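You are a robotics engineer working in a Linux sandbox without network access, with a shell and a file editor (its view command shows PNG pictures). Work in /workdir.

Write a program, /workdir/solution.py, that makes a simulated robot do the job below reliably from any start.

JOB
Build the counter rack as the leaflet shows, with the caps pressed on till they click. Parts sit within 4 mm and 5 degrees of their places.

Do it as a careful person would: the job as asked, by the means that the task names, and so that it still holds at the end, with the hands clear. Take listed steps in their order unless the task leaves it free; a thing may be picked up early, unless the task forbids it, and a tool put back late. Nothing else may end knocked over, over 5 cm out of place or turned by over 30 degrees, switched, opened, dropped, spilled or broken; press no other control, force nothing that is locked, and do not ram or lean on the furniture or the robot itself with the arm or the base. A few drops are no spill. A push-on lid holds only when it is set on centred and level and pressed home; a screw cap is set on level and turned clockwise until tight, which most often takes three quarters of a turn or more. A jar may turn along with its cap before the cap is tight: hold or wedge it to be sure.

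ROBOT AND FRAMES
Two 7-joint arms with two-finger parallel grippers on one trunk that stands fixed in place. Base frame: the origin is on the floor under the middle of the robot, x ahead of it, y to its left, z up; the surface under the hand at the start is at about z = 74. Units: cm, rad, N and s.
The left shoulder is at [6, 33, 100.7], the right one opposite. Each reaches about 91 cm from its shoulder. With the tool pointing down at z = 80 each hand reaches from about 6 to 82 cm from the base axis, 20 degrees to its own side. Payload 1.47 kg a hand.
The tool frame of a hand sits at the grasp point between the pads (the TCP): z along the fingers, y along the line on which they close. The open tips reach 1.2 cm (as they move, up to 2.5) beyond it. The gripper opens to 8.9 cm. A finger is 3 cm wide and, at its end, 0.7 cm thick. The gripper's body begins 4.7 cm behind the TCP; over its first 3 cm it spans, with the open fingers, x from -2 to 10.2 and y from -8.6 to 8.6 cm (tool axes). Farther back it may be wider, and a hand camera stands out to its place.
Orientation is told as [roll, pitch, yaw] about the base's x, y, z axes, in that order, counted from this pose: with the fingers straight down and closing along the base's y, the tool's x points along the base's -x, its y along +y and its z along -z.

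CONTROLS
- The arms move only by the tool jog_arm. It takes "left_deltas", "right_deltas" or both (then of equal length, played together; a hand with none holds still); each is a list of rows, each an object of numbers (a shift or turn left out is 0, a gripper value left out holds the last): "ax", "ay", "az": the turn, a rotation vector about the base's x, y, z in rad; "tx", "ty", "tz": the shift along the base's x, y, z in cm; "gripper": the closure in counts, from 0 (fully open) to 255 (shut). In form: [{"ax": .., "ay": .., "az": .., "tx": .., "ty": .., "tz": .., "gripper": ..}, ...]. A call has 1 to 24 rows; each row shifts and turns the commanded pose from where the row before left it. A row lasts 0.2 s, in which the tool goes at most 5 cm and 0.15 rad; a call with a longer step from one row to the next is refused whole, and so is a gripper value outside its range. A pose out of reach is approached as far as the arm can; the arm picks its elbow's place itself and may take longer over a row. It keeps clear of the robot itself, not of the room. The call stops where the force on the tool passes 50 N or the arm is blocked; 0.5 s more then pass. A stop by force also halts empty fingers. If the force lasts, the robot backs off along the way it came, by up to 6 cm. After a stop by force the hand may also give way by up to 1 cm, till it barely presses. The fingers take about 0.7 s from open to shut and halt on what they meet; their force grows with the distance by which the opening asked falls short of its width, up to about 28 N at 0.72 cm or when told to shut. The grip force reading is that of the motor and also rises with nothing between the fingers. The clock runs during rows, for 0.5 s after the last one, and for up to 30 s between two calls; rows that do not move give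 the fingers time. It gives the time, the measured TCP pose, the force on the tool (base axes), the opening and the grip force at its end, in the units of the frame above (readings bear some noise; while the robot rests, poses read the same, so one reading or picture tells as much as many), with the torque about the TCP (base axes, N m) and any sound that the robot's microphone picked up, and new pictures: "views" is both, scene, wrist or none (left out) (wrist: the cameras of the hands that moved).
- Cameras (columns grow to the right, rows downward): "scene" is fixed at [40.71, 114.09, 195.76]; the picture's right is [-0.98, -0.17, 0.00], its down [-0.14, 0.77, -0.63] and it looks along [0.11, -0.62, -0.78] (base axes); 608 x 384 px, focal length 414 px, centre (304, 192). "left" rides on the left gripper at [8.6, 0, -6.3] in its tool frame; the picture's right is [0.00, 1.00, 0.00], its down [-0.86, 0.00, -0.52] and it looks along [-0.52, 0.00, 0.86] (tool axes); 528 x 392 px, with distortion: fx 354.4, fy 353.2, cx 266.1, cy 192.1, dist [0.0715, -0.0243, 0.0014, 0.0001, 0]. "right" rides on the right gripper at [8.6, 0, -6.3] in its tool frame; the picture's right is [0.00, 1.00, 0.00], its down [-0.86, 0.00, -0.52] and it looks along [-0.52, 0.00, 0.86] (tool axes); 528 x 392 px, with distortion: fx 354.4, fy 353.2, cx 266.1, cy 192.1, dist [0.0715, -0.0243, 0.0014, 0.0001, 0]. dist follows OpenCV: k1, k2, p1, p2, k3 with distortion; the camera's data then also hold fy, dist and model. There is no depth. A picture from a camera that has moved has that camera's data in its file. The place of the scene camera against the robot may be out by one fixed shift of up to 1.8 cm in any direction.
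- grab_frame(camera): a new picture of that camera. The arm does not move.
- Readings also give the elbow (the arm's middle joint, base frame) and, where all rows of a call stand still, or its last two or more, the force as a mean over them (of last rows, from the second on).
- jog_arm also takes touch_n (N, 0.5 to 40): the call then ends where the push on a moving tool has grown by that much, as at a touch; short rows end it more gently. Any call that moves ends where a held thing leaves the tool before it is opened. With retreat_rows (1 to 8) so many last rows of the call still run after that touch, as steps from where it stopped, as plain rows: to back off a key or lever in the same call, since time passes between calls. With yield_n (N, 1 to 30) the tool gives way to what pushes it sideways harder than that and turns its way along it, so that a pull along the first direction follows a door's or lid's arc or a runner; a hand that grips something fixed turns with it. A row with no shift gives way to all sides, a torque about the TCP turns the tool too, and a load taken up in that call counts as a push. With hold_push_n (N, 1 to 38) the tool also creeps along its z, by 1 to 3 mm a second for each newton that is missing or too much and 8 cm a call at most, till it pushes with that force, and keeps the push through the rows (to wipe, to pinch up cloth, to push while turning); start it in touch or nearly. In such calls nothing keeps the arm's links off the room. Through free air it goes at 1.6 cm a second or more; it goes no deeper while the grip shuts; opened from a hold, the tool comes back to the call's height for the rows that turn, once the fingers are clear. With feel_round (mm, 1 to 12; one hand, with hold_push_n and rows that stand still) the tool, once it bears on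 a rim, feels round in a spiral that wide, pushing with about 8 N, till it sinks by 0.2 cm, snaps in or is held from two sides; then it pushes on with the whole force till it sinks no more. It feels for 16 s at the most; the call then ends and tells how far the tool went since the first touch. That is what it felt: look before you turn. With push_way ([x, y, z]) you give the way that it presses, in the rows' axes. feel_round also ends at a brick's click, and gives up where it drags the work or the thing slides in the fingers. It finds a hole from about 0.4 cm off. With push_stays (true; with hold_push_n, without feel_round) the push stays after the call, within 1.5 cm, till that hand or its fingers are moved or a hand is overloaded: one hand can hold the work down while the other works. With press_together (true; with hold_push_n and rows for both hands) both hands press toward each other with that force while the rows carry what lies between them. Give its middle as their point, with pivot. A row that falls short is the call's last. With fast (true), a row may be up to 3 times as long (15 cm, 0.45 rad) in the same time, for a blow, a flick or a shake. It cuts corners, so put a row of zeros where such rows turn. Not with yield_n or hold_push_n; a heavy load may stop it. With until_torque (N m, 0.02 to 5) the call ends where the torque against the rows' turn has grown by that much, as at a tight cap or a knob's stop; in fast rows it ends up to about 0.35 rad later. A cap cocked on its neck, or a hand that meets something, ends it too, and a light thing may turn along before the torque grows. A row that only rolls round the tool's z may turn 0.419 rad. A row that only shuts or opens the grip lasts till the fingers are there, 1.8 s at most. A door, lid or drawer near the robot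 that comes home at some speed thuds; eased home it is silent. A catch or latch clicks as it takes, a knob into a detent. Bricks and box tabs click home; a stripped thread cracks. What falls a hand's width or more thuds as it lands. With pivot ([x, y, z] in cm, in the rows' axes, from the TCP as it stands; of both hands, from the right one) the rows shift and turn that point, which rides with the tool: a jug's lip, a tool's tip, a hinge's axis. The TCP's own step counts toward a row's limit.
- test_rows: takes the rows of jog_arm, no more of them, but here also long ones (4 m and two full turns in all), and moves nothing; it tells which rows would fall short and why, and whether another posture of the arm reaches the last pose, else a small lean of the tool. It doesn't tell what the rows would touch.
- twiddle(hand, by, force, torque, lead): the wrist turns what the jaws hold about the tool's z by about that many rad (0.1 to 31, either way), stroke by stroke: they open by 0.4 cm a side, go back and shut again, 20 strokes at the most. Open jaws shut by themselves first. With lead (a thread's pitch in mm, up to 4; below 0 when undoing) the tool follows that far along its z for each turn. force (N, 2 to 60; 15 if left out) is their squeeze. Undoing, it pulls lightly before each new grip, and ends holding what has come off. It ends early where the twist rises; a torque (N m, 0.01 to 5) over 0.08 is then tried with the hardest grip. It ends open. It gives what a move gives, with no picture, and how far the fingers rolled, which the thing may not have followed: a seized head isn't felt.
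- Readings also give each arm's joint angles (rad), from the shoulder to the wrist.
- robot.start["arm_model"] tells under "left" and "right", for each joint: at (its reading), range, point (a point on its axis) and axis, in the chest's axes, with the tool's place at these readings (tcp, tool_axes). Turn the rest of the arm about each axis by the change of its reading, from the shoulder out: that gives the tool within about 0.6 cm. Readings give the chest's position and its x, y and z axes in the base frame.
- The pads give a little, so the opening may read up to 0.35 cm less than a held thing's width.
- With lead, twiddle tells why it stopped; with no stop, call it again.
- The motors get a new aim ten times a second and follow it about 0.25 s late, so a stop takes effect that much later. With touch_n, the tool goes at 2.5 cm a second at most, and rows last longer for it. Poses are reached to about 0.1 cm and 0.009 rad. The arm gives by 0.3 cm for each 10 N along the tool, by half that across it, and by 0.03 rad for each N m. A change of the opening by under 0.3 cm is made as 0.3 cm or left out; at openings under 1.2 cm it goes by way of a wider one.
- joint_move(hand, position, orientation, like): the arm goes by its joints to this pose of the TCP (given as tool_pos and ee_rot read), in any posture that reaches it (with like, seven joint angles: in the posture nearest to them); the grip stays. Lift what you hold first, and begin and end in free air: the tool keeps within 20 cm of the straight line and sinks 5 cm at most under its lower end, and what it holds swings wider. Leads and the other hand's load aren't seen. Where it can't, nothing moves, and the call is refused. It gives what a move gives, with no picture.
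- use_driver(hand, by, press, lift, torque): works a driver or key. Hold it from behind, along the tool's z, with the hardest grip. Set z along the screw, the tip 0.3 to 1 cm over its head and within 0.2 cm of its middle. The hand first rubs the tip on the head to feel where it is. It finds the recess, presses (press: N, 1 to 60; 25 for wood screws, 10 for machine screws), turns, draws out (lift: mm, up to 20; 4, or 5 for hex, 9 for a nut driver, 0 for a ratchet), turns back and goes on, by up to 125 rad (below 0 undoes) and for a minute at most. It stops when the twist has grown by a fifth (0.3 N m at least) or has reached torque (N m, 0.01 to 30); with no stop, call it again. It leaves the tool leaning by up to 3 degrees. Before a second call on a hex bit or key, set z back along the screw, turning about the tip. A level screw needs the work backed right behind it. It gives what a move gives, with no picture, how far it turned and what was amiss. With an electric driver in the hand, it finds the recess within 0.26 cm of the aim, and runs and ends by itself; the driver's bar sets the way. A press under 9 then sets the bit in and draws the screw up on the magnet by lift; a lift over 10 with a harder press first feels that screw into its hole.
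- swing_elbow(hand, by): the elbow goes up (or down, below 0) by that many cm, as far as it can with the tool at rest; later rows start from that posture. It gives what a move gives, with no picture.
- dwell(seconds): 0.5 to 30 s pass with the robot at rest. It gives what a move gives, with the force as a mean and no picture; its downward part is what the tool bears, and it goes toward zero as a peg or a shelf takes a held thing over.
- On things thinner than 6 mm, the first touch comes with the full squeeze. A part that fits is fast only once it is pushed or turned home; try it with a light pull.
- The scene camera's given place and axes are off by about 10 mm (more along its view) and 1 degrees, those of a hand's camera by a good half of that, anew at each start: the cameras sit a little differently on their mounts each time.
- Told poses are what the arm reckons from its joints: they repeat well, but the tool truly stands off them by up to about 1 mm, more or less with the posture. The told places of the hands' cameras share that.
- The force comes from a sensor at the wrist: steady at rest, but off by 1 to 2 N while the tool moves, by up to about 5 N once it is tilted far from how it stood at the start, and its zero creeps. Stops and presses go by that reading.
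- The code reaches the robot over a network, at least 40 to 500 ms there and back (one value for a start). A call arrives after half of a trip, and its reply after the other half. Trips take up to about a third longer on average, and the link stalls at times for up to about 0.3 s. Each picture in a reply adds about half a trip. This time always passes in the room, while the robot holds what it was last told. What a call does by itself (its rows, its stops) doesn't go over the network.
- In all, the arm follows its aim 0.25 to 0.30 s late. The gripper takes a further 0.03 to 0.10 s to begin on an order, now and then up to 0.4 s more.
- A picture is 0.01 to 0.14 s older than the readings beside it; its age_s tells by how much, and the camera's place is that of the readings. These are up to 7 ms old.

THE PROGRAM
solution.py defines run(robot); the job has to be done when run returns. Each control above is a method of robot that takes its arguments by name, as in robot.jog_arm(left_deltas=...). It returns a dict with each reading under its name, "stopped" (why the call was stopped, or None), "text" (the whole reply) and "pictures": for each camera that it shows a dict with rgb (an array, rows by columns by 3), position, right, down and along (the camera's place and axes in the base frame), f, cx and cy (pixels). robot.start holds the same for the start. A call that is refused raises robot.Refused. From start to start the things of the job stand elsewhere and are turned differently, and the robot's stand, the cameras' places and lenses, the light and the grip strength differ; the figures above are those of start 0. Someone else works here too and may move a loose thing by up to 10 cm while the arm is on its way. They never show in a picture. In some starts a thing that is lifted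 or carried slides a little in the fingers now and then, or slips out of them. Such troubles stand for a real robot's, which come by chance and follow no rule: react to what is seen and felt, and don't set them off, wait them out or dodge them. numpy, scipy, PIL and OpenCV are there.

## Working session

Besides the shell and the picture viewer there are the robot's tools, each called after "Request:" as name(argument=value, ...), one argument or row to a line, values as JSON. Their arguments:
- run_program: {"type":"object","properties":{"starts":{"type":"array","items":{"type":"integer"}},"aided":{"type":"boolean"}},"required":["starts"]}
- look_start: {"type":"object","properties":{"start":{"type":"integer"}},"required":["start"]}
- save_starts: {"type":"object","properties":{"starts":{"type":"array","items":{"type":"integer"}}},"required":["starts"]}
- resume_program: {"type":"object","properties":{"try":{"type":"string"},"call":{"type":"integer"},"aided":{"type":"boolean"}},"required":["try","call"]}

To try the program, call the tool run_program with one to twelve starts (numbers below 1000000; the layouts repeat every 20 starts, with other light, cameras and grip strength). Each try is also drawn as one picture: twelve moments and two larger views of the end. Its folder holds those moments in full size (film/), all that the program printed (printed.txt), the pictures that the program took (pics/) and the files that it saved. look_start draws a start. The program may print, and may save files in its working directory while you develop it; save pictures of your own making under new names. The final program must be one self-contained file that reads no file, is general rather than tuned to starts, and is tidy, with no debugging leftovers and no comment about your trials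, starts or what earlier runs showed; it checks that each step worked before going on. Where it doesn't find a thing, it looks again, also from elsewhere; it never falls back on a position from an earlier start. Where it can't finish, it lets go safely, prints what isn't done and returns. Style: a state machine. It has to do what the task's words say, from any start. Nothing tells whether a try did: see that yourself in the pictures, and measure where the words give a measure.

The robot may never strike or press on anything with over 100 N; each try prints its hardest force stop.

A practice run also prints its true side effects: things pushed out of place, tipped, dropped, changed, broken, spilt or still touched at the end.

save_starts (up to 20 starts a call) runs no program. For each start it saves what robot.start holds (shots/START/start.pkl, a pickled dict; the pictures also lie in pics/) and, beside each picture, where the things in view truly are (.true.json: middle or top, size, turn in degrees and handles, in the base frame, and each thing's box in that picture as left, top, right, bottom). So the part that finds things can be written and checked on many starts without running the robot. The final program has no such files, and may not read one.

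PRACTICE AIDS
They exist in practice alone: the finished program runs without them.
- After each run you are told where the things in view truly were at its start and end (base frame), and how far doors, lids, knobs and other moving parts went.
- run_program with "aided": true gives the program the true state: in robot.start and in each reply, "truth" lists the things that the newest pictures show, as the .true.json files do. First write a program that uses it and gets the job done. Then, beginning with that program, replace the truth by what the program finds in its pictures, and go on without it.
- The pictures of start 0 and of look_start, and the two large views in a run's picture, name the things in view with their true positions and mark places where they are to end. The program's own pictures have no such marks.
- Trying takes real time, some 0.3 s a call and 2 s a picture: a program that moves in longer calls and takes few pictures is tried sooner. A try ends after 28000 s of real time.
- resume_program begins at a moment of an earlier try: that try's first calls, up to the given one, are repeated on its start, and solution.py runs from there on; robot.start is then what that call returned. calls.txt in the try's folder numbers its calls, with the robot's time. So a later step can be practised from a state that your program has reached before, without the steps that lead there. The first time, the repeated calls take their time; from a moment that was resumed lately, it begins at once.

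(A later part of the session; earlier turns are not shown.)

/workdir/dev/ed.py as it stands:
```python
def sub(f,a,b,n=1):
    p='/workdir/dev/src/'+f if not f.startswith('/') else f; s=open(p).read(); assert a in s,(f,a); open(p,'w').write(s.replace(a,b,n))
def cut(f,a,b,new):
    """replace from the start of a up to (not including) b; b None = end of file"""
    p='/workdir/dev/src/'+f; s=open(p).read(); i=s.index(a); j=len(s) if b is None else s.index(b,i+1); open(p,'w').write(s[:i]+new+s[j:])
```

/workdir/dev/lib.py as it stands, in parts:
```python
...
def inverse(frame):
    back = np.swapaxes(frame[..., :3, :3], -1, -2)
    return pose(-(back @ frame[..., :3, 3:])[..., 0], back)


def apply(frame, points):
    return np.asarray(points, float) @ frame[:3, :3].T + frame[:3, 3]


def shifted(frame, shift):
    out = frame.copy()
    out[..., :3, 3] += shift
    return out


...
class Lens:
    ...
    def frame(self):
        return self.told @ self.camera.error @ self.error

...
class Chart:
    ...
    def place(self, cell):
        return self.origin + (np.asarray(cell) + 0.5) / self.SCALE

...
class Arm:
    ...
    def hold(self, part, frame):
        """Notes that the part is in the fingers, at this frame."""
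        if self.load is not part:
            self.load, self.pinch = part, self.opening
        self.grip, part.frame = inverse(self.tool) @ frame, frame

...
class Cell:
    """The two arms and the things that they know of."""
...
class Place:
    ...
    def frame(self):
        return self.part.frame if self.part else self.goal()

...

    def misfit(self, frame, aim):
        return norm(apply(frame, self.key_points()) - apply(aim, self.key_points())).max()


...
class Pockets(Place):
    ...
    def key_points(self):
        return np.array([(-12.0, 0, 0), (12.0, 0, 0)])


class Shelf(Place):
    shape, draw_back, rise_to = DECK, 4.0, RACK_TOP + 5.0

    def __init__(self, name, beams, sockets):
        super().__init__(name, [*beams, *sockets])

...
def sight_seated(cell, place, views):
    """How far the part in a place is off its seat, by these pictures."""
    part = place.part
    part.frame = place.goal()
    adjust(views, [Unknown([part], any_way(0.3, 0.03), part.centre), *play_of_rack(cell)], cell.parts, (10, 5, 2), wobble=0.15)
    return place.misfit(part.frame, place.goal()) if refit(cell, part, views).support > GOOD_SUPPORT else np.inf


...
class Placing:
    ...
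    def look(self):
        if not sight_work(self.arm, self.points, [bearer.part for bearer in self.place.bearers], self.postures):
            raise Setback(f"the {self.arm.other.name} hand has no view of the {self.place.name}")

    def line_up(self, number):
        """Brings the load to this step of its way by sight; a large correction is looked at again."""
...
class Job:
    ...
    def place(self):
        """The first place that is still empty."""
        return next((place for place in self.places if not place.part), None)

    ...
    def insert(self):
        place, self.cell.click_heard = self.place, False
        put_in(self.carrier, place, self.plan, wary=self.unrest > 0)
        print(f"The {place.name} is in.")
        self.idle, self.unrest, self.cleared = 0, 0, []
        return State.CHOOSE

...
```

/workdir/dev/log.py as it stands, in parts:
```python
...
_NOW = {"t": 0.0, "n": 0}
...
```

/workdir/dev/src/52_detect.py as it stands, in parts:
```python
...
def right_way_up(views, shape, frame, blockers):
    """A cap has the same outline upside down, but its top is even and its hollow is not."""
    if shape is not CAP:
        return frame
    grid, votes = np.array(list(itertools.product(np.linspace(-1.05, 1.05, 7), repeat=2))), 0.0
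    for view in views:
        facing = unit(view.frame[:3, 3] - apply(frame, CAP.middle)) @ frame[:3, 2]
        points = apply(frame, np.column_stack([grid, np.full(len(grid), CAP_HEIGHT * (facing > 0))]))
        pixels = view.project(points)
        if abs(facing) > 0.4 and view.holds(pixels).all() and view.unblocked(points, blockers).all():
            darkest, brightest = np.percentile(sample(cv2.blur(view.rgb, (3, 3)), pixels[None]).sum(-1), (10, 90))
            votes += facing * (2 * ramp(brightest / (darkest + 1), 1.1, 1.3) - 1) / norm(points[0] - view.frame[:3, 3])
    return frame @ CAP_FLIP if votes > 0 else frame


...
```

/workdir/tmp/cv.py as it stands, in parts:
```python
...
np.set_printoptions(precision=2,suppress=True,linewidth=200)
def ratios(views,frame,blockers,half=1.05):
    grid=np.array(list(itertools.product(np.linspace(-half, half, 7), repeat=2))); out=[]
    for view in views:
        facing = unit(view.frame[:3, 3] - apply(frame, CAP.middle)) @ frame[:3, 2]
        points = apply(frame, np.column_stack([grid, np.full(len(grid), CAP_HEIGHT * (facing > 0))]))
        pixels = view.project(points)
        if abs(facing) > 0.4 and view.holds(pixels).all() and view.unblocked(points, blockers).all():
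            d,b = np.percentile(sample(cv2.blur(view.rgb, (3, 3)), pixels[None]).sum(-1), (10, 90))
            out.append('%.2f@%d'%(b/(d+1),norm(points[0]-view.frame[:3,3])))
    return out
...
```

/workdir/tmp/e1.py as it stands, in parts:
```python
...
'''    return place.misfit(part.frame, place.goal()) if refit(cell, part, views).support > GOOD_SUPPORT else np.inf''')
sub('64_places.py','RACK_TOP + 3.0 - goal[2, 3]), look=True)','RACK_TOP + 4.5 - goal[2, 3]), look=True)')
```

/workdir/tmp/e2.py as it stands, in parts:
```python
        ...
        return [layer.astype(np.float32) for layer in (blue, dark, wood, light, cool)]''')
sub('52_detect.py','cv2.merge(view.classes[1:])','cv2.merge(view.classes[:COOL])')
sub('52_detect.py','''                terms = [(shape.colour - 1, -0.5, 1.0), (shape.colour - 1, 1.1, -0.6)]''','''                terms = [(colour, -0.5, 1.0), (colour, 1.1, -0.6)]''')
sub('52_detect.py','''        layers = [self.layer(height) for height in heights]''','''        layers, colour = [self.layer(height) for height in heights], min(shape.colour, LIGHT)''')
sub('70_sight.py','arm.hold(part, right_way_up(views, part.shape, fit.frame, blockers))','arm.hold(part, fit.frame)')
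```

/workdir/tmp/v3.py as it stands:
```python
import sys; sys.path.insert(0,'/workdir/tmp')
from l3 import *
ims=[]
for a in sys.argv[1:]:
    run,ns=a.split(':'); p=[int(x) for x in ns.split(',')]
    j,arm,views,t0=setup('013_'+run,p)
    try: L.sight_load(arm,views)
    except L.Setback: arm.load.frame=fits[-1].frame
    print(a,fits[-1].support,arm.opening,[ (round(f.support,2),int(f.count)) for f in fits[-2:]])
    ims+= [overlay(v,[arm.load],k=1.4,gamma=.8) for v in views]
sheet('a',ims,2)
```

```bash
cd /workdir; sed -i 's/half=1.05/half=.95/' tmp/cv.py; python3 tmp/cv.py | tr -d "[]'" | awk '/loose/{printf "%s ", $NF; next} {for(i=5;i<=NF;i++) if ($i+0>1.2) printf "S%s ", $i}'; python3 - <<'E'
import sys; sys.path.insert(0,'dev')
from ed import *
sub('52_detect.py','np.linspace(-1.05, 1.05, 7)','np.linspace(-0.95, 0.95, 7)')
sub('52_detect.py','1.1, 1.3) - 1)','1.22, 1.5) - 1)')
E
python3 dev/build.py;  export OMP_NUM_THREADS=1 OPENBLAS_NUM_THREADS=1; (timeout 570 python3 tmp/sv.py 13 14 15 16 17 013_start18 > tmp/m_a.txt 2>&1 & timeout 570 python3 tmp/sv.py 18 19 013_start2 013_start6 013_start9 > tmp/m_b.txt 2>&1; wait); echo; cat tmp/m_a.txt tmp/m_b.txt; tmp/l4 beam
```

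```text
1.19@17 1.21@17 1.21@16 1.10@16 S1.32@66 S1.25@78 S1.23@73 S1.69@97 1.08@18 1.10@18 1.15@17 1.11@17 1.06@17 1.05@17 1.13@16 1.03@17 S1.26@75 S1.38@94 1.05@18 1.04@18 S1.31@64 1.10@18 1.23@18 1.10@18 1.19@19 S1.33@74 1.05@18 1.12@18 1.09@18 -0. 1.24@18 2.34@18 1.97@18 2.26@17 2.47@18 3.17@17 3.09@18 2.93@17 4.73@18 2.66@18 1.78@17 10.05@17 5.61@19 
13 20s missing [] [] odd []
14 22s missing [] [('rack deck', [70.8, -48.6, 75.4], np.float64(0.47)), ('rack upright', [88.2, 27.9, 84.7], np.float64(0.37))] odd [('upright', array([63.53, 34.88, 77.71]), array([-1.  , -0.02, -0.03]))]
15 24s missing [] [] odd []
16 17s missing [] [] odd []
17 19s missing [] [('rack upright', [61.2, 54.0, 75.0], np.float64(0.37))] odd []
013_start18 17s missing [] [] odd []
18 20s missing [] [] odd []
19 19s missing [] [] odd []
013_start2 24s missing [] [] odd [('upright', array([58.7 , 35.48, 77.77]), array([ 0.01, -1.  ,  0.  ]))]
013_start6 20s missing [] [('rack upright', [84.6, 44.6, 84.7], np.float64(0.36))] odd []
013_start9 17s missing [] [] odd []
beam 64 sup [0.45 0.51 0.62 0.73 0.76] err [0.05 0.08 0.17 0.88 1.22] cpu [0.13 0.15 0.23 0.38 1.5 ]
 start12 [227, 230] 1 0.63 150 [ 0.14 -0.85 -0.35] 0.6 1
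 start18 [187, 190] 1 0.54 130 [-0.29 0.95 -0.7 ] 50.8 51
 start9 [157, 160] 1 0.52 50 [-0.11 1.13 0.02] 0.3 0
 start12 [217, 221] 1 0.50 81 [-0.03 0.59 -0.05] 1.4 1
 start2 [180, 184] 1 0.58 46 [ 0.19 -1. -0.09] 1.4 1
```

```bash
cd /workdir; python3 tmp/v3.py start12:227,230 start12:217,221 start2:180,184; dev/sl 013_start12 205 240 170 " move "
```

```text
start12:227,230 0.6344823049609556 1.39 [(np.float64(0.63), 150)]
start12:217,221 0.4979357280726046 1.39 [(np.float64(0.47), 83), (np.float64(0.5), 81)]
start2:180,184 0.581279878906717 1.4 [(np.float64(0.5), 81), (np.float64(0.58), 46)]
207 load [204, 207] [-.05 -.21 -.08] [-.2 .8 0] sup .53 n 168
208 work [-.08 -.11 -.08] [-.2 1.2 .1] err [-.14 .23 -.05] tilt 1.0/0 err [-.07 .2 .05] tilt .3/0
209 jog R [.02 .11 .08 0 -.02 0] -> [60.17 13.48 87.07] F [.4 -.1 -1.4] op 1.39 
210 jog R [2.6 0 0] -> [62.84 13.57 87.16] F [.4 0 -1.4] op 1.39 
211 jog R [0 -.82 0] -> [62.7 12.78 87.1] F [.5 0 -1.2] op 1.39 
212 jog R [1.73 .09 0 0 0 -.11] -> [64.51 12.85 87.15] F [.5 0 -1.5] op 1.39 
213 jog R [0 .22 0] -> [64.52 13.01 87.1] F [.4 -.2 -1.3] op 1.39 
214 jog R [0 0 -3.9] -> [64.52 13.12 83.52] F [-.6 -.5 2.6] op 1.39 
221 load [217, 221] [.09 -.87 -.03] [-.1 -.8 .1] sup .48 n 87
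222 work [.01 -.9 -.02] [0 -1.3 0] err [-.1 -.74 -.05] tilt 1.6/1 err [-.12 .16 .05] tilt .3/0
222 settle False height .07 -> .06 to end [-.05 .86 -.06] [0 1.6 0]
223 jog R [0 0 3.9] -> [64.48 13.05 87.09] F [.5 -.2 -1.5] op 1.39 
230 load [227, 230] [.19 .74 -.25] [.2 1. .5] sup .63 n 162
231 work [.05 .91 -.16] [.8 .5 .4] err [.01 .2 -.23] tilt 1.3/1 err [-.08 .18 .05] tilt .2/0
232 jog R [-.02 .04 .12 -.01 .01 -.01] -> [64.48 13.11 87.18] F [.6 -.3 -1.4] op 1.39 
233 jog R [0 0 -3.9] -> [64.53 13.08 83.57] F [-.2 -.8 1.8] op 1.39 
239 load [236, 239] [.01 -.14 .1] [-.5 -.5 .1] sup .54 n 105
240 work [-.08 -.01 .08] [-.6 -.8 -.3] err [-.08 .09 -.05] tilt 1.0/0 err [-.13 .14 .05] tilt .3/0
240 settle True height -.03 -> .05 to end [-.01 -.08 -.05] [-.1 1. .2]
```

View /workdir/tmp/a.png

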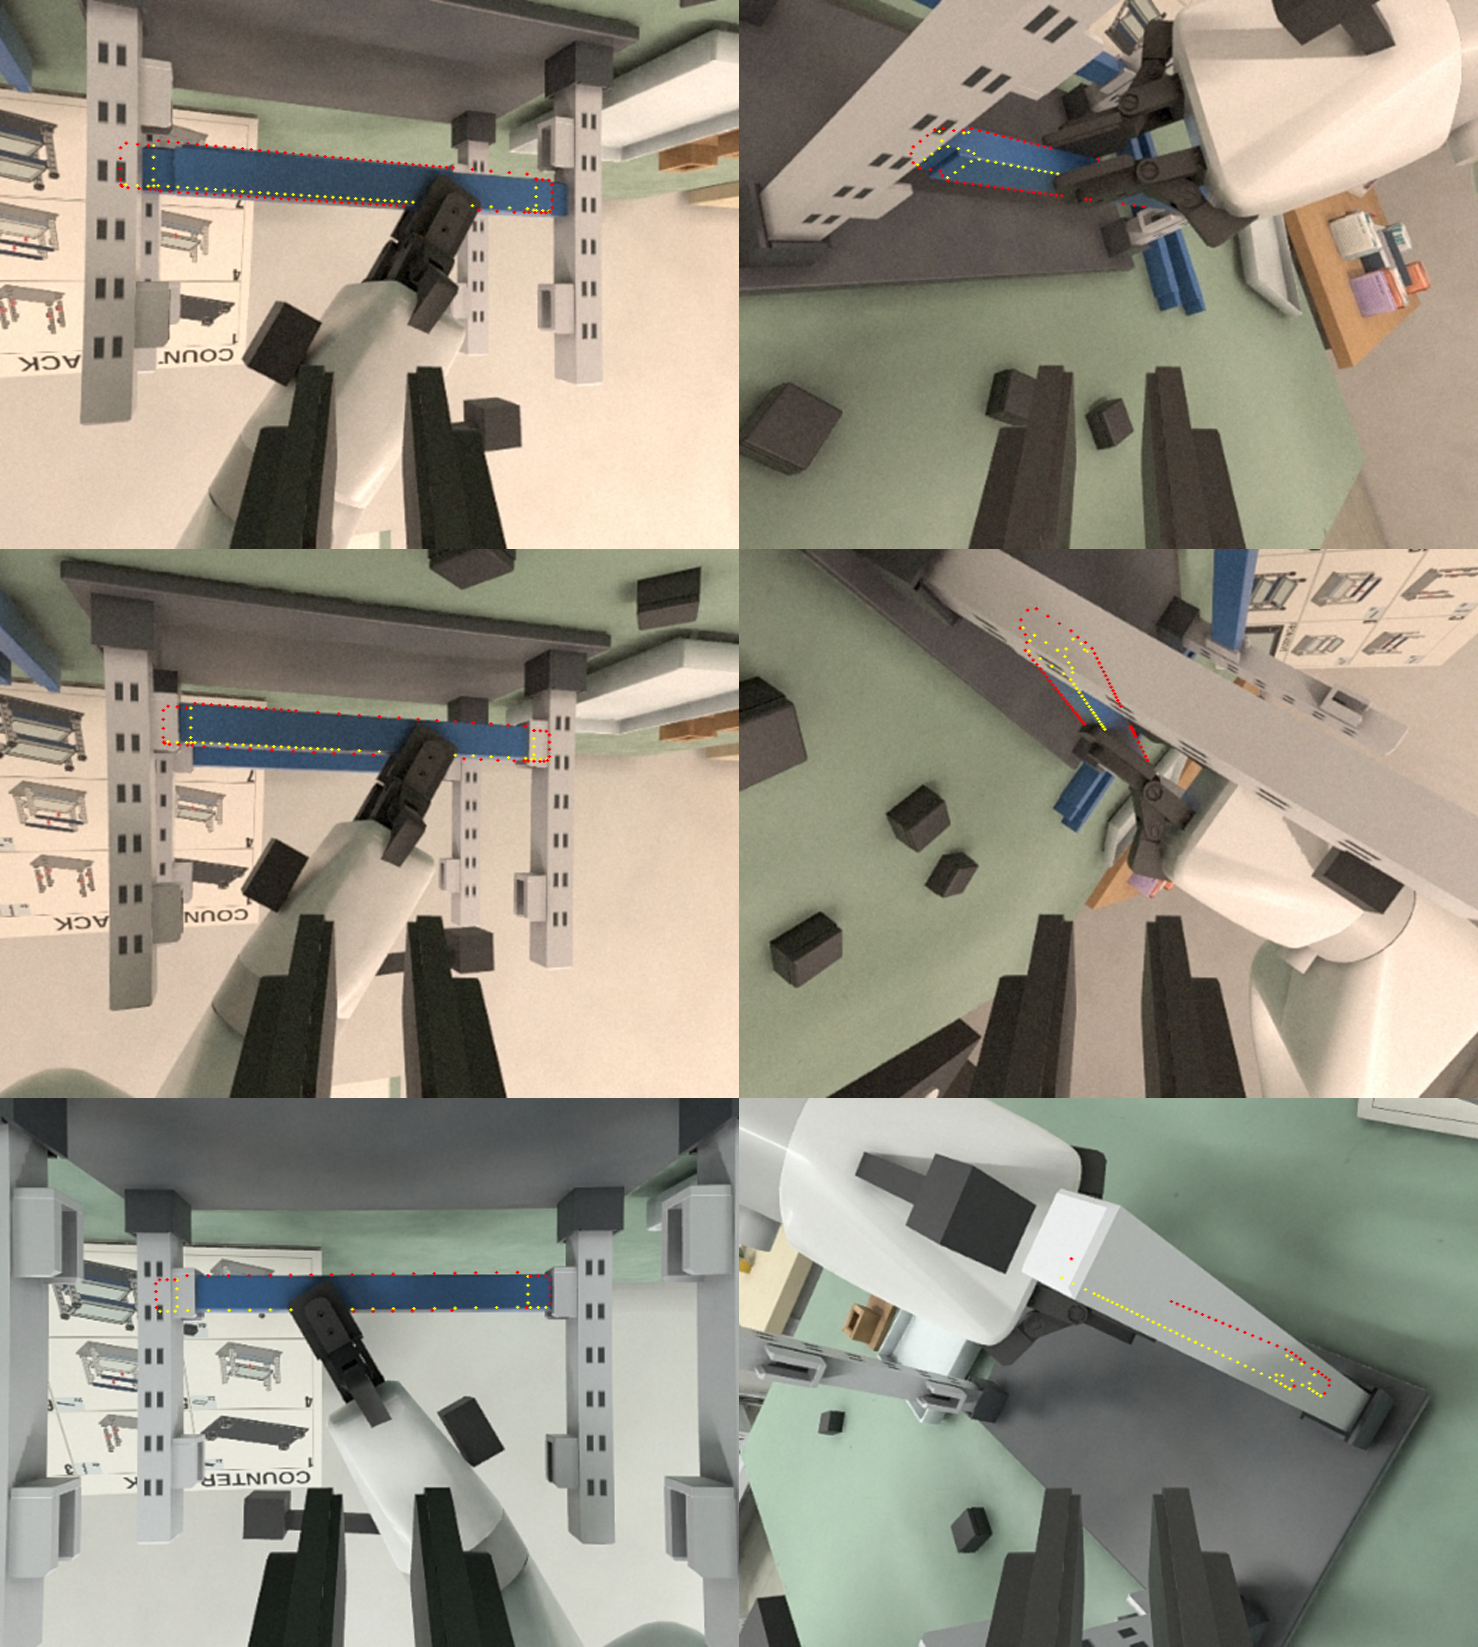

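```bash
cd /workdir; python3 - <<'E'
import sys; sys.path.insert(0,'dev')
from ed import *
sub('64_places.py','''    def misfit(self, frame, aim):''','''    def confined(self, frame):
        """The part's frame as it is seen, held to what the place allows."""
        return frame

    def misfit(self, frame, aim):''')
sub('64_places.py','''        return np.array([(-12.0, 0, 0), (12.0, 0, 0)])
''','''        return np.array([(-12.0, 0, 0), (12.0, 0, 0)])

    def confined(self, frame):
        """Between its uprights, the beam's ends are hard to see, but it cannot be off along its length."""
        goal = self.goal()
        along, aside, over = apply(inverse(goal), frame[:3, 3])
        return shifted(frame, (np.clip(along, -0.15, 0.15) - along) * goal[:3, 0]) if abs(aside) < 1.0 and over < 5.0 else frame
''')
sub('72_skills.py','''has no view of the {self.place.name}")
''','''has no view of the {self.place.name}")
        self.arm.hold(self.part, self.place.confined(self.part.frame))
''')
sub('70_sight.py','''    return place.misfit(part.frame, place.goal()) if refit''','''    part.frame = place.confined(part.frame)
    return place.misfit(part.frame, place.goal()) if refit''')
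E
cat > dev/cap_time.py <<'E'
_LIMIT = 2300
_cc = Cell.call
def _capped(self, control, **kw):
    if _NOW["t"] > _LIMIT: raise RuntimeError("time cap")
    return _cc(self, control, **kw)
Cell.call = _capped
E
python3 dev/build.py dev/log.py dev/cap_time.py; python3 -m pyflakes dev/lib.py 2>&1 | head; export OMP_NUM_THREADS=1; timeout 200 python3 dev/mock.py 3
```

```text
python3.13: No module named pyflakes
3 cpu 89s robot 1322s pics 135 |uL27S|cL29S|uL3|uL3i1|uR4i1|uL3i2|uL9Hi2|bR13Hi5^1.2|bR3i2|dR4i2|bR10Hi3|bR3i1|dL8i2|cL4i2 PL25 |cR3i3 PR25 |cR3i3 PL0 |cR4i2 PR0  ['PICK: there is no free path for the left arm', 'The rack is built.'] []
```

Request:
run_program(
  starts=[21,23,34,27],
  aided=true,
)

```text
start 21: the program ran to its end; ended at 1152 s after 612 calls; force stops 0; side effects: none; picture: runs/014_start21/film.png
truly, at the start (base frame, cm): rack upright middle [74.8, 52.6, 84.7], turned -8.0 degrees; rack beam middle [38.2, -2.7, 75.1], turned -7.0 degrees; rack upright middle [83.5, 16.2, 84.7], turned 126.0 degrees; rack beam middle [70.1, -23.6, 75.1], turned 11.0 degrees; rack upright middle [73.5, 29.2, 77.8], turned -178.0 degrees; rack beam middle [64.3, -29.0, 75.1], turned 0.0 degrees; rack upright middle [65.0, 53.3, 84.7], turned -45.0 degrees; rack beam middle [61.1, -34.4, 75.1], turned -8.0 degrees; rack deck middle [67.8, 28.3, 75.4], turned 2.0 degrees; rack deck middle [62.8, -50.7, 75.4], turned -154.0 degrees; upright cap middle [48.2, 4.4, 74.9], turned 114.0 degrees; upright cap middle [82.7, 9.8, 74.9], turned -126.0 degrees; upright cap middle [42.9, -27.2, 74.9], turned 75.0 degrees; upright cap middle [51.5, 14.4, 74.9], turned 54.0 degrees; rack plinth middle [66.0, 0.0, 75.9], turned -90.0 degrees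; upright holder middle [65.5, 43.0, 75.5], turned -90.0 degrees
truly, at the end (base frame, cm): rack upright middle [59.5, 12.8, 85.9], turned -90.0 degrees; rack upright middle [72.5, -12.7, 85.9], turned 90.0 degrees; rack beam middle [72.6, 0.1, 91.8], turned 90.0 degrees; rack upright middle [59.5, -12.8, 85.9], turned 89.0 degrees; rack beam middle [59.5, 0.0, 91.8], turned 90.0 degrees; rack upright middle [72.5, 12.8, 85.9], turned -90.0 degrees; rack beam middle [59.5, 0.0, 81.3], turned -90.0 degrees; rack deck middle [66.1, -0.1, 93.5], turned 90.0 degrees; rack deck middle [66.0, 0.0, 83.0], turned -90.0 degrees; upright cap middle [59.5, -13.5, 96.3], turned 89.0 degrees; upright cap middle [59.5, 13.4, 96.3], turned -90.0 degrees; upright cap middle [72.5, -13.3, 96.3], turned 0.0 degrees; upright cap middle [72.5, 13.5, 96.3], turned 0.0 degrees; upright holder middle [65.5, 43.0, 75.5], turned -90.0 degrees
The far left upright is in.
The far right upright is in.
The near left upright is in.
The near right upright is in.
The lower far beam is in.
The lower near beam is in.
The lower deck is in.
The upper far beam is in.
The upper near beam is in.
The upper deck is in.
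The cap of the far left upright is in.
The cap of the far left upright has clicked.
The cap of the far right upright is in.
The cap of the far right upright has clicked.
The cap of the near left upright is in.
The cap of the near left upright has clicked.
The cap of the near right upright is in.
The cap of the near right upright has clicked.
The rack is built.

start 23: the program crashed; ended at 2303 s after 1259 calls; force stops 0; side effects: none; picture: runs/014_start23/film.png
truly, at the start (base frame, cm): rack upright middle [56.3, 15.0, 84.7], turned 145.0 degrees; rack beam middle [70.5, -21.2, 75.1], turned 2.0 degrees; rack upright middle [80.7, 50.5, 84.7], turned 31.0 degrees; rack beam middle [69.0, -25.6, 75.1], turned 3.0 degrees; rack upright middle [41.2, 38.0, 84.7], turned -152.0 degrees; rack beam middle [64.7, -30.6, 75.1], turned 2.0 degrees; rack upright middle [56.8, 31.3, 84.7], turned 40.0 degrees; rack beam middle [70.8, -35.8, 75.1], turned -1.0 degrees; rack deck middle [76.4, 26.6, 75.4], turned 6.0 degrees; rack deck middle [65.7, -49.7, 75.4], turned -156.0 degrees; upright cap middle [87.3, 2.3, 74.9], turned -120.0 degrees; upright cap middle [56.3, -0.1, 74.9], turned 175.0 degrees; upright cap middle [55.3, -7.2, 74.9], turned -9.0 degrees; upright cap middle [51.2, -1.7, 74.9], turned -1.0 degrees
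truly, at the end (base frame, cm): rack upright middle [78.4, -12.9, 85.9], turned 93.0 degrees; rack beam middle [64.7, -0.8, 91.8], turned 93.0 degrees; rack upright middle [65.4, -13.6, 85.9], turned 93.0 degrees; rack upright middle [77.2, 12.5, 86.0], turned -87.0 degrees; rack beam middle [64.7, -0.9, 81.3], turned 93.0 degrees; rack upright middle [64.1, 11.9, 85.9], turned -87.0 degrees; rack deck middle [71.3, -0.5, 93.5], turned 92.0 degrees; rack deck middle [71.3, -0.6, 83.0], turned -88.0 degrees; upright cap middle [64.0, 12.6, 96.3], turned -177.0 degrees; upright cap middle [78.4, -13.6, 96.3], turned -88.0 degrees; upright cap middle [77.2, 13.2, 96.3], turned 3.0 degrees
t get to its posture
HAND_OVER: the left arm did not get to its posture
The lower far beam is in.
The lower near beam is in.
The lower deck is in.
The upper far beam is in.
The upper near beam is in.
The upper deck is in.
The cap of the far left upright is in.
The cap of the far left upright has clicked.
The cap of the far right upright is in.
The cap of the far right upright has clicked.
The cap of the near left upright is in.
The cap of the near left upright has clicked.
CHOOSE: the cap is out of reach
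CHOOSE: the cap is out of reach
CHOOSE: the cap is out of reach
CHOOSE: the cap is out of reach
CHOOSE: the cap is out of reach
CHOOSE: the cap is out of reach
CHOOSE: the cap is out of reach
CHOOSE: the cap is out of reach
CHOOSE: the cap is out of reach
CHOOSE: the cap is out of reach
CHOOSE: the cap is out of reach
CHOOSE: the cap is out of reach
CHOOSE: the cap is out of reach
CHOOSE: the cap is out of reach
CHOOSE: the cap is out of reach
CHOOSE: the cap is out of reach
Traceback (most recent call last):
  File "solution.py", line 2745, in run
    Job(robot).run()
    ~~~~~~~~~~~~~~^^
  File "solution.py", line 2496, in run
    state = getattr(self, state.name.lower())()
  File "solution.py", line 2844, in g
    try: return f(self)
                ~^^^^^^
  File "solution.py", line 2609, in survey
    cell, views = self.cell, self.look_about()
                             ~~~~~~~~~~~~~~~^^
  File "solution.py", line 2573, in look_about
    views = tour(cell, 8.0 if self.unrest else 0.0)
  File "solution.py", line 1985, in tour
    if go_to_best(arm, viewing_tools(eye, target, 12)):
       ~~~~~~~~~~^^^^^^^^^^^^^^^^^^^^^^^^^^^^^^^^^^^^^
  File "solution.py", line 1429, in go_to_best
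    arm.travel(reach.joints[best])
    ~~~~~~~~~~^^^^^^^^^^^^^^^^^^^^
  File "solution.py", line 1318, in travel
    self.move_joints(piece)
    ~~~~~~~~~~~~~~~~^^^^^^^
  File "solution.py", line 1325, in move_joints
    reply = self.cell.call("joint_move", hand=self.name, position=tool[:3, 3].tolist(),
  File "solution.py", line 2854, in _capped
    if _NOW["t"] > _LIMIT: raise RuntimeError("time cap")
                           ^^^^^^^^^^^^^^^^^^^^^^^^^^^^^^
RuntimeError: time cap

start 34: the program ran to its end; ended at 1239 s after 710 calls; force stops 0; side effects: none; picture: runs/014_start34/film.png
truly, at the start (base frame, cm): rack upright middle [41.5, 47.2, 84.7], turned -163.0 degrees; rack beam middle [72.3, -19.3, 75.1], turned 3.0 degrees; rack upright middle [79.6, 32.2, 84.7], turned -22.0 degrees; rack beam middle [63.1, -24.4, 75.1], turned 3.0 degrees; rack upright middle [88.2, 27.9, 84.7], turned -9.0 degrees; rack beam middle [68.0, -28.5, 75.1], turned 0.0 degrees; rack upright middle [63.3, 35.0, 77.1], turned 89.0 degrees; rack beam middle [71.3, -34.4, 75.1], turned -173.0 degrees; rack deck middle [62.7, 27.8, 75.4], turned -1.0 degrees; rack deck middle [70.7, -48.6, 75.4], turned -20.0 degrees; upright cap middle [49.9, 0.0, 74.9], turned -130.0 degrees; upright cap middle [42.7, 7.4, 74.9], turned 85.0 degrees; upright cap middle [36.8, 7.6, 74.9], turned 78.0 degrees; upright cap middle [42.4, -6.0, 74.9], turned 122.0 degrees; rack plinth middle [66.0, 0.0, 75.9], turned -90.0 degrees
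truly, at the end (base frame, cm): rack upright middle [72.5, 12.7, 85.9], turned -90.0 degrees; rack beam middle [59.5, -0.1, 91.8], turned 90.0 degrees; rack upright middle [59.5, 12.7, 85.9], turned -90.0 degrees; rack beam middle [72.6, 0.0, 91.8], turned 90.0 degrees; rack upright middle [59.5, -12.8, 85.9], turned 90.0 degrees; rack beam middle [59.5, -0.1, 81.3], turned -90.0 degrees; rack upright middle [72.6, -12.8, 86.0], turned 90.0 degrees; rack beam middle [72.6, 0.0, 81.3], turned -90.0 degrees; rack deck middle [66.1, 0.0, 93.5], turned 90.0 degrees; rack deck middle [66.1, -0.1, 83.0], turned -90.0 degrees; upright cap middle [72.5, 13.4, 96.3], turned -180.0 degrees; upright cap middle [59.4, -13.5, 96.3], turned 0.0 degrees; upright cap middle [59.5, 13.3, 96.3], turned 180.0 degrees; upright cap middle [72.6, -13.4, 96.3], turned 0.0 degrees
The far left upright is in.
The far right upright is in.
The near left upright is in.
The near right upright is in.
The lower far beam is in.
The lower near beam is in.
PICK: the deck slipped out of the fingers
The lower deck is in.
The upper far beam is in.
The upper near beam is in.
The upper deck is in.
The cap of the far left upright is in.
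The cap of the far left upright has clicked.
The cap of the far right upright is in.
The cap of the far right upright has clicked.
PICK: the left hand touched something on its way to the cap
PICK: the cap is no longer where it was
The cap of the near left upright is in.
The cap of the near left upright has clicked.
The cap of the near right upright is in.
The cap of the near right upright has clicked.
The rack is built.

start 27: the program ran to its end; ended at 1265 s after 752 calls; force stops 0; side effects: none; picture: runs/014_start27/film.png
truly, at the start (base frame, cm): rack upright middle [71.9, 44.3, 84.7], turned 122.0 degrees; rack beam middle [64.6, -29.4, 75.1], turned 4.0 degrees; rack upright middle [52.1, 39.9, 84.7], turned 90.0 degrees; rack beam middle [68.0, -34.9, 75.1], turned -8.0 degrees; rack upright middle [57.0, 27.4, 84.7], turned 96.0 degrees; rack beam middle [63.5, -40.8, 75.1], turned 1.0 degrees; rack upright middle [92.5, 29.2, 84.7], turned 138.0 degrees; rack beam middle [64.3, -44.7, 75.1], turned 1.0 degrees; rack deck middle [60.9, 15.9, 75.4], turned -4.0 degrees; rack deck middle [61.4, -60.5, 75.4], turned -118.0 degrees; upright cap middle [85.2, -3.6, 74.9], turned 122.0 degrees; upright cap middle [52.9, -5.8, 74.9], turned 24.0 degrees; upright cap middle [35.8, -17.1, 74.9], turned 37.0 degrees; upright cap middle [50.5, -22.1, 74.9], turned 157.0 degrees; upright holder middle [65.5, 33.0, 75.5], turned -90.0 degrees; rack plinth middle [66.0, -10.0, 75.9], turned -90.0 degrees
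truly, at the end (base frame, cm): rack upright middle [59.5, 2.8, 85.9], turned -89.0 degrees; rack beam middle [59.5, -10.0, 91.8], turned 90.0 degrees; rack upright middle [72.6, -22.7, 85.9], turned 90.0 degrees; rack beam middle [72.6, -10.0, 81.3], turned 90.0 degrees; rack upright middle [72.5, 2.8, 85.9], turned -89.0 degrees; rack beam middle [72.6, -10.0, 91.8], turned 90.0 degrees; rack upright middle [59.5, -22.8, 85.9], turned 90.0 degrees; rack beam middle [59.5, -10.0, 81.3], turned -90.0 degrees; rack deck middle [66.1, -10.0, 93.5], turned 90.0 degrees; rack deck middle [66.1, -10.1, 83.0], turned -90.0 degrees; upright cap middle [72.5, 3.4, 96.3], turned 0.0 degrees; upright cap middle [59.4, -23.4, 96.3], turned -89.0 degrees; upright cap middle [72.6, -23.4, 96.3], turned 89.0 degrees; upright cap middle [59.5, 3.4, 96.3], turned -179.0 degrees
The far left upright is in.
PICK: the upright is no longer where it was
The far right upright is in.
The near left upright is in.
The near right upright is in.
The lower far beam is in.
The lower near beam is in.
The lower deck is in.
The upper far beam is in.
The upper near beam is in.
CHOOSE: the deck is out of reach
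CHOOSE: the deck is out of reach
The upper deck is in.
PICK: the left hand did not get hold of the cap
PICK: the cap is no longer where it was
The cap of the far left upright is in.
The cap of the far left upright has clicked.
The cap of the far right upright is in.
The cap of the far right upright has clicked.
The cap of the near left upright is in.
The cap of the near left upright has clicked.
The cap of the near right upright is in.
The cap of the near right upright has clicked.
The rack is built.
```

```bash
cd /workdir; grep -h "!!" runs/014_start23/log.txt | cut -c1-150 | head -20; grep -n "STOP" runs/014_start23/log.txt | grep -v "changed by\|grown" | cut -c1-330 | head
```

```text
[200 422s] !! HAND_OVER the left arm did not get to its posture sup 0.59 n 230
[211 445s] !! HAND_OVER the left arm did not get to its posture sup 0.77 n 132
[730 1472s] !! CHOOSE the cap is out of reach sup 0.60 n 32
[762 1524s] !! CHOOSE the cap is out of reach sup 0.75 n 63
[795 1576s] !! CHOOSE the cap is out of reach sup 0.76 n 97
[829 1636s] !! CHOOSE the cap is out of reach sup 0.76 n 107
[860 1693s] !! CHOOSE the cap is out of reach sup 0.74 n 109
[889 1741s] !! CHOOSE the cap is out of reach sup 0.81 n 78
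[920 1800s] !! CHOOSE the cap is out of reach sup 0.77 n 90
[948 1847s] !! CHOOSE the cap is out of reach sup 0.84 n 41
[978 1896s] !! CHOOSE the cap is out of reach sup 0.74 n 63
[1012 1953s] !! CHOOSE the cap is out of reach sup 0.59 n 126
[1041 2002s] !! CHOOSE the cap is out of reach sup 0.68 n 81
[1074 2057s] !! CHOOSE the cap is out of reach sup 0.73 n 59
[1101 2105s] !! CHOOSE the cap is out of reach sup 0.76 n 48
[1129 2151s] !! CHOOSE the cap is out of reach sup 0.70 n 59
[1161 2205s] !! CHOOSE the cap is out of reach sup 0.66 n 73
[1190 2254s] !! CHOOSE the cap is out of reach sup 0.51 n 73
40:[45 108s]     jog L [ 0.   0.  -1.8  0.   0.  -0. ] -> [54.32  8.37 86.02] F [0.  0.8 0. ] op 2.01 STOP stopped in row 6 (left hand) 
74:[70 164s]     jog L [ 0.   0.  -6.3 -0.  -0.   0. ] -> [76.18 13.41 88.  ] F [ 0.2  0.9 -0.1] op 2.01 STOP stopped in row 21 (left hand 
107:[98 222s]     jog R [ 0.   0.  -6.3 -0.  -0.   0. ] -> [ 76.54 -13.44  87.18] F [-1.2  1.   0.5] op 2.01 STOP stopped in row 21 (right han 
141:[126 274s]     jog L [ 0.   0.  -6.3 -0.  -0.  -0. ] -> [64.47 14.2  89.05] F [ 0.6 -0.1 -0.4] op 2.01 STOP stopped in row 21 (left hand 
198:[176 379s]     jog R [ 0.   0.  -6.3  0.   0.   0. ] -> [ 63.33 -13.46  85.5 ] F [-0.8  1.3 -0.2] op 2.01 STOP stopped in row 21 (right han 
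442:[379 779s]     jog R [ 0.   0.  -3.9 -0.   0.   0. ] -> [64.54 -0.81 83.72] F [-0.9 -0.5  0.8] op 1.39 STOP stopped in row 13 (right han 
497:[431 880s]     jog R [ 0.   0.  -1.9 -0.   0.  -0. ] -> [63.86 -0.58 85.93] F [-0.6 -0.4 -0.9] op 0.32 STOP stopped in row 7 (right hand 
687:[585 1192s]     jog L [ 0.    0.   -1.87 -0.    0.    0.  ] -> [ 71.8  -10.73  96.21] F [ 0.  1. -1.] op 0.32 STOP stopped in row 7 (left hand) 
712:[606 1229s]     jog L [ 0.    0.   -1.86  0.   -0.    0.  ] -> [ 71.69 -10.71  96.18] F [0.3 1.  0.2] op 0.32 STOP stopped in row 7 (left hand) 
755:[643 1297s]     jog L [ 0.   0.  -2.4 -0.   0.  -0. ] -> [76.08 13.12 99.26] F [ 0.2  0.6 -0.6] op 2.69 STOP stopped in row 6 (left hand) 
```

View /workdir/runs/014_start23/film.png

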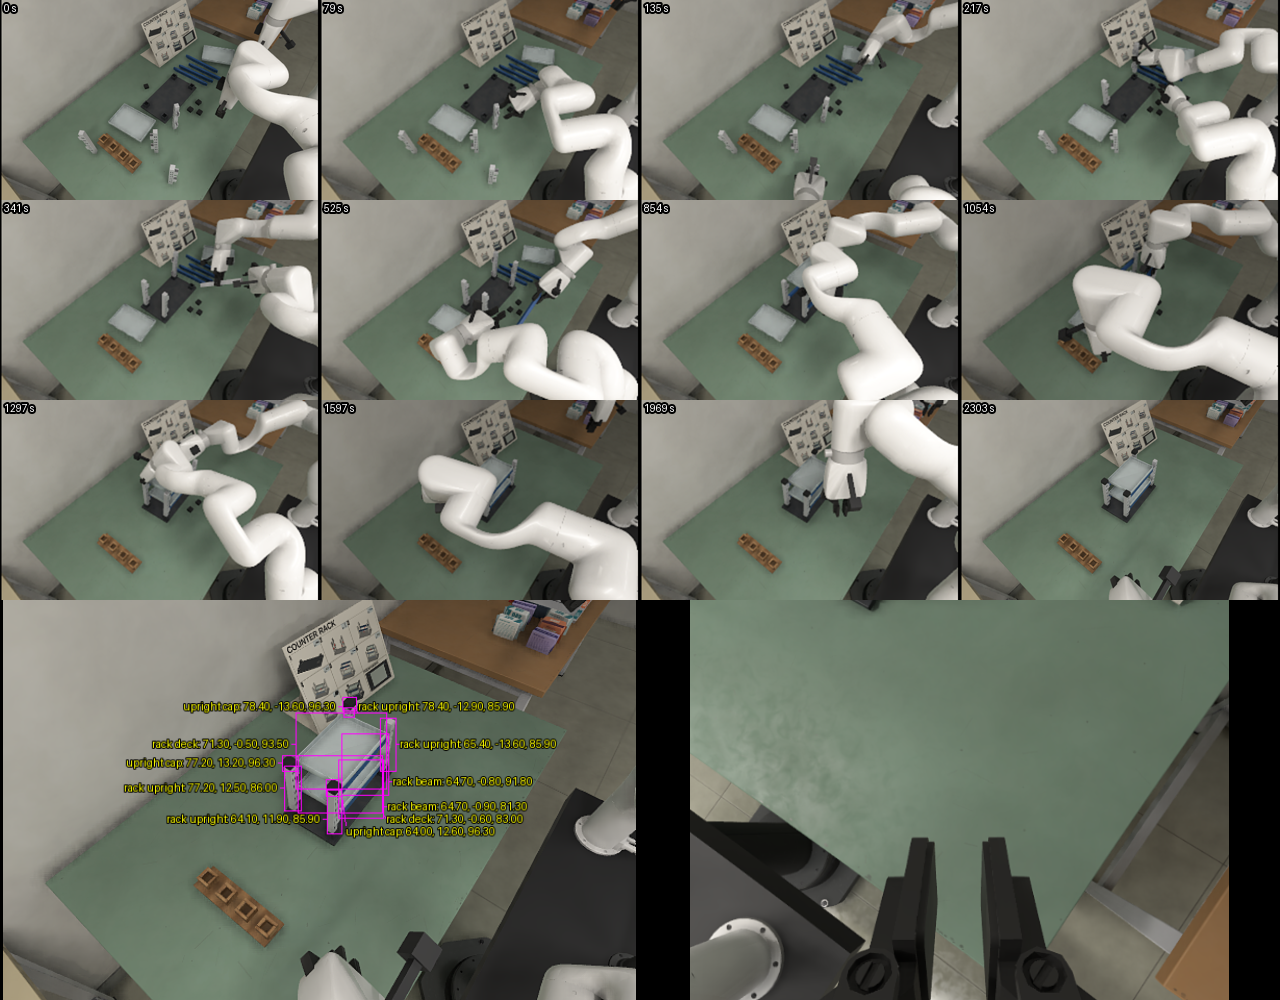

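```bash
cd /workdir; dev/sl 014_start23 27 55 400 " move "; echo ...; dev/sl 014_start23 186 216 200; grep -n "stock" runs/014_start23/log.txt | cut -c1-200 | head -5; grep -n "  work" runs/014_start23/log.txt | sed 's/  */ /g' | awk -F'err' '{print substr($1,1,22), $3}' | head -30
```

```text
27 stock [3, 27] d[76.5 26.6 75.4] d[65.7 -50 75.4] b[69. -25.8 75.1] b[70.8 -36.1 75.1] b[64.7 -30.8 75.1] b[70.5 -21.4 75.1] h[70.8 43. 75.5] l[93.1 -38.4 79.1][.8 0 .6] u[56.2 30.8 84.8] u[56.8 14.5 84.8] u[80.2 50.2 84.8] u[41.8 38.3 84.8] c[51.1 -1.8 74.9] c[56.3 -.2 74.9] c[55.2 -7.4 74.9] c[87.4 2.1 74.9]
27 pick left upright [56.84 14.5 84.75] cost 26.4 at [0 .87 12.] z [0 -.87 -.5] y [-1. 0 0] 2.0
30 jog L G94 -> [52.36 8.17 89.99] F [-.3 .3 .5] op 5.59 
31 loose upright [-.05 -.02 0] [0 0 2.1] sup .61 n 187 err [-.09 -.14 .05] tilt .0/0
32 jog L [1.69 2.15 -1.6 0 0 .04] -> [54.06 10.31 88.38] F [-.4 .5 .6] op 5.59 
33 jog L [2.25 3.49 -2.4] -> [56.29 13.81 86.] F [-.6 .3 .5] op 5.59 
34 jog L G255 -> [56.33 13.83 86.01] F [-.5 .5 .6] op 2.01 
35 jog L [0 0 4.5] -> [56.28 13.79 90.52] F [-.4 .5 -.9] op 2.01 
35 put left table [55.28 8.51 74.] cost .8 drop .0 z [.86 .12 -.5]
41 load [39, 41] [.17 .06 .02] [.1 0 -.8] sup .65 n 202
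42 work [.11 .12 .04] [1. .4 -.8] err [.06 -.1 .09] tilt .7/0
43 jog L [-.15 -.01 -.04 -.01 0 .01] -> [54.27 8.42 91.95] F [-.1 .4 -1.3] op 2.01 
44 jog L [0 0 -4.5] -> [54.34 8.44 87.46] F [-.1 .1 -.8] op 2.01 
45 jog L [0 0 -1.8] -> [54.32 8.37 86.02] F [0 .8 0] op 2.01 STOP stopped in row 6 (left hand) 
45 settle True height .05 -> .05 to end [-.04 .03 -.05] [-.2 .3 .1]
46 jog L G166 -> [54.25 8.45 86.04] F [0 .4 0] op 3.13 
47 jog L [-6.87 -1.02 3.97] -> [47.38 7.43 90] F [0 .9 -.5] op 3.13 
48 loose upright [-.1 -.2 0] [0 0 1.7] sup .77 n 187 err [-.14 -.1 .05] tilt .0/0
48 pick left upright [41.8 38.28 84.75] cost 3.9 at [0 -1.38 12.88] z [0 .71 -.71] y [1. 0 0] 2.0
52 jog L G94 -> [38.5 44.54 92.53] F [.6 0 -.3] op 5.64 
53 loose upright [.01 -.08 0] [0 0 -1.] sup .63 n 196 err [-.02 -.12 .05] tilt .0/0
54 jog L [1.13 -2.05 -2.26 0 0 -.02] -> [39.62 42.5 90.25] F [.7 -.1 -.6] op 5.64 
55 jog L [1.53 -3.03 -3.39] -> [41.19 39.44 86.79] F [.4 -.1 -.4] op 5.64 
...
186 jog R [2.4 -.04 -4.16] -> [61.61 -35.88 77.3] F [-1. .3 .7] op 4.11 
187 jog R G255 -> [61.61 -35.86 77.3] F [-1.1 .1 .8] op 1.39 
188 jog R [0 0 4.5] -> [61.61 -35.88 81.74] F [-.8 .5 -.6] op 1.39 
188 handover from right at [4. 1.6 0] z [0 -1. 0] y [0 0 -1.]
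189 move R -> [48.81 -23.23 103.23] F [-1.3 .2 -.4] op 1.39 
190 move R -> [42.52 1.63 103.75] F [-1. .2 -.8] op 1.39 
191 move L -> [57.67 24.55 86.4] F [.4 .3 -.4] op 1.51 
192 move L -> [36.44 23.96 110.43] F [.4 .6 -.5] op 1.51 
193 move L -> [34.53 20.2 113.46] F [.6 .4 -.5] op 1.51 
195 move L -> [63.36 20.35 143.61] F [0 1.1 -.4] op 1.51 
196 move L -> [45.41 .74 121.95] F [.1 .7 .4] op 1.51 
197 load [194, 197] [.02 -.1 -.04] [.5 .5 .4] sup .59 n 230
198 work [-.06 -.25 .02] [.2 .6 .3] err [-.1 -.18 .04] tilt 28.9/29
199 jog L G135 -> [45.44 .79 121.92] F [.1 .7 .4] op 4.23 
200 move L -> [66.43 17.95 133.4] F [.1 .8 -.2] op 4.23 
200 !! HAND_OVER the left arm did not get to its posture sup .59 n 230
200 handover from right at [9.23 0 -1.23] z [-.71 0 .71] y [0 -1. 0]
201 move R -> [44.38 2.57 108.53] F [-1.1 .5 -.7] op 1.39 
202 move L -> [28.62 5.12 129.89] F [0 .8 .1] op 4.23 
203 jog L G212 -> [28.59 5.11 129.9] F [.1 .8 -.1] op 1.51 
205 move L -> [28.11 2.54 124.78] F [-.2 .8 .1] op 1.51 
206 move L -> [27.71 .69 119.41] F [-.1 1.1 -.3] op 1.51 
207 load [204, 207] [.01 .2 -.19] [.3 -.9 -.3] sup .77 n 132
208 work [-.02 .05 -.08] [.4 -.9 -.4] err [.07 -.15 -.04] tilt 32.8/32
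209 jog L G157 -> [27.72 .71 119.43] F [-.1 .9 .1] op 3.43 
210 move L -> [40.23 37.36 130.78] F [.7 -.2 -.7] op 3.43 
211 move L -> [42.56 28.15 109.61] F [1. .2 -1.] op 3.43 
211 !! HAND_OVER the left arm did not get to its posture sup .77 n 132
211 handover from right at [9.23 0 1.23] z [-.71 0 -.71] y [0 1. 0]
212 move R -> [44.62 -2.39 98.17] F [-1.1 .4 -.5] op 1.39 
213 move R -> [42.9 -1.11 93.52] F [-.9 .3 -.9] op 1.39 
214 move L -> [45.47 32.03 121.5] F [.8 -.4 -.5] op 3.43 
215 move L -> [24.47 15.34 105.11] F [-.3 .7 .8] op 3.43 
216 move L -> [26.62 -.69 102.93] F [-.5 .8 0] op 3.43 
17:[27 41s]   stock [3, 27] d[76.5 26.6 75.4] d[ 65.7 -50.   75.4] b[ 69.  -25.8  75.1] b[ 70.8 -36.1  75.1] b[ 64.7 -30.8  75.1] b[ 70.5 -21.4  75.1] h[70.8 43.  75.5] l[ 93.1 -38.4  79.1][0.8 0.  0.
885:[762 1524s]   stock [735, 762] c[87.3  2.2 74.9]
909:[795 1576s]   stock [766, 795] c[87.4  2.1 74.9]
934:[829 1636s]   stock [800, 829] c[87.5  2.1 74.9]
957:[860 1693s]   stock [834, 860] c[87.4  2.3 74.9]
37:[42 100s] work [0.1 
72:[68 155s] work [-0.  [-0.02 -0.22 0. ] tilt 0.0/0
105:[96 214s] work [-0  [-0.03 -0.11 0. ] tilt 0.0/0
139:[124 266s] work [-  [-0.08 -0.13 -0. ] tilt 0.0/0
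171:[151 323s] work [- 
196:[174 371s] work [   [-0.17 -0.07 -0. ] tilt 0.0/0
225:[198 417s] work [- 
239:[208 436s] work [- 
258:[223 465s] work [- 
278:[241 500s] work [  
299:[260 536s] work [  
319:[278 572s] work [- 
340:[297 607s] work [- 
385:[326 667s] work [0  [-0.08 -0.17 0.05] tilt 0.1/0
391:[333 683s] work [   [-0.09 -0.18 0.05] tilt 0.2/0
405:[347 705s] work [   [-0.04 -0.2 0.05] tilt 0.6/0
436:[373 767s] work [-  [-0.08 -0.25 0.05] tilt 0.6/0
448:[386 789s] work [   [-0. -0.01 0.05] tilt 0.2/0
476:[409 836s] work [-  [-0.04 -0.15 -0.05] tilt 0.2/0
485:[419 856s] work [-  [ 0. -0.2 -0.02] tilt 0.2/0
495:[429 875s] work [   [-0. -0.18 -0.04] tilt 0.2/0
504:[438 896s] work [-  [-0.07 -0.13 -0.04] tilt 0.2/0
533:[462 944s] work [0 
558:[485 993s] work [   [-0.14 -0.21 0.05] tilt 0.1/0
568:[496 1011s] work [  [-0.01 -0.19 0.05] tilt 0.2/0
601:[524 1070s] work [  [-0.07 -0.05 0.05] tilt 0.1/0
613:[537 1093s] work [  [ 0.04 -0.02 0.05] tilt 0.3/0
651:[567 1155s] work [  [-0.02 -0.19 0.02] tilt 0.2/0
685:[583 1187s] work [  [-0.03 -0.19 0.01] tilt 0.2/0
699:[594 1206s] work [  [-0.02 -0.16 0.05] tilt 0.1/0
```

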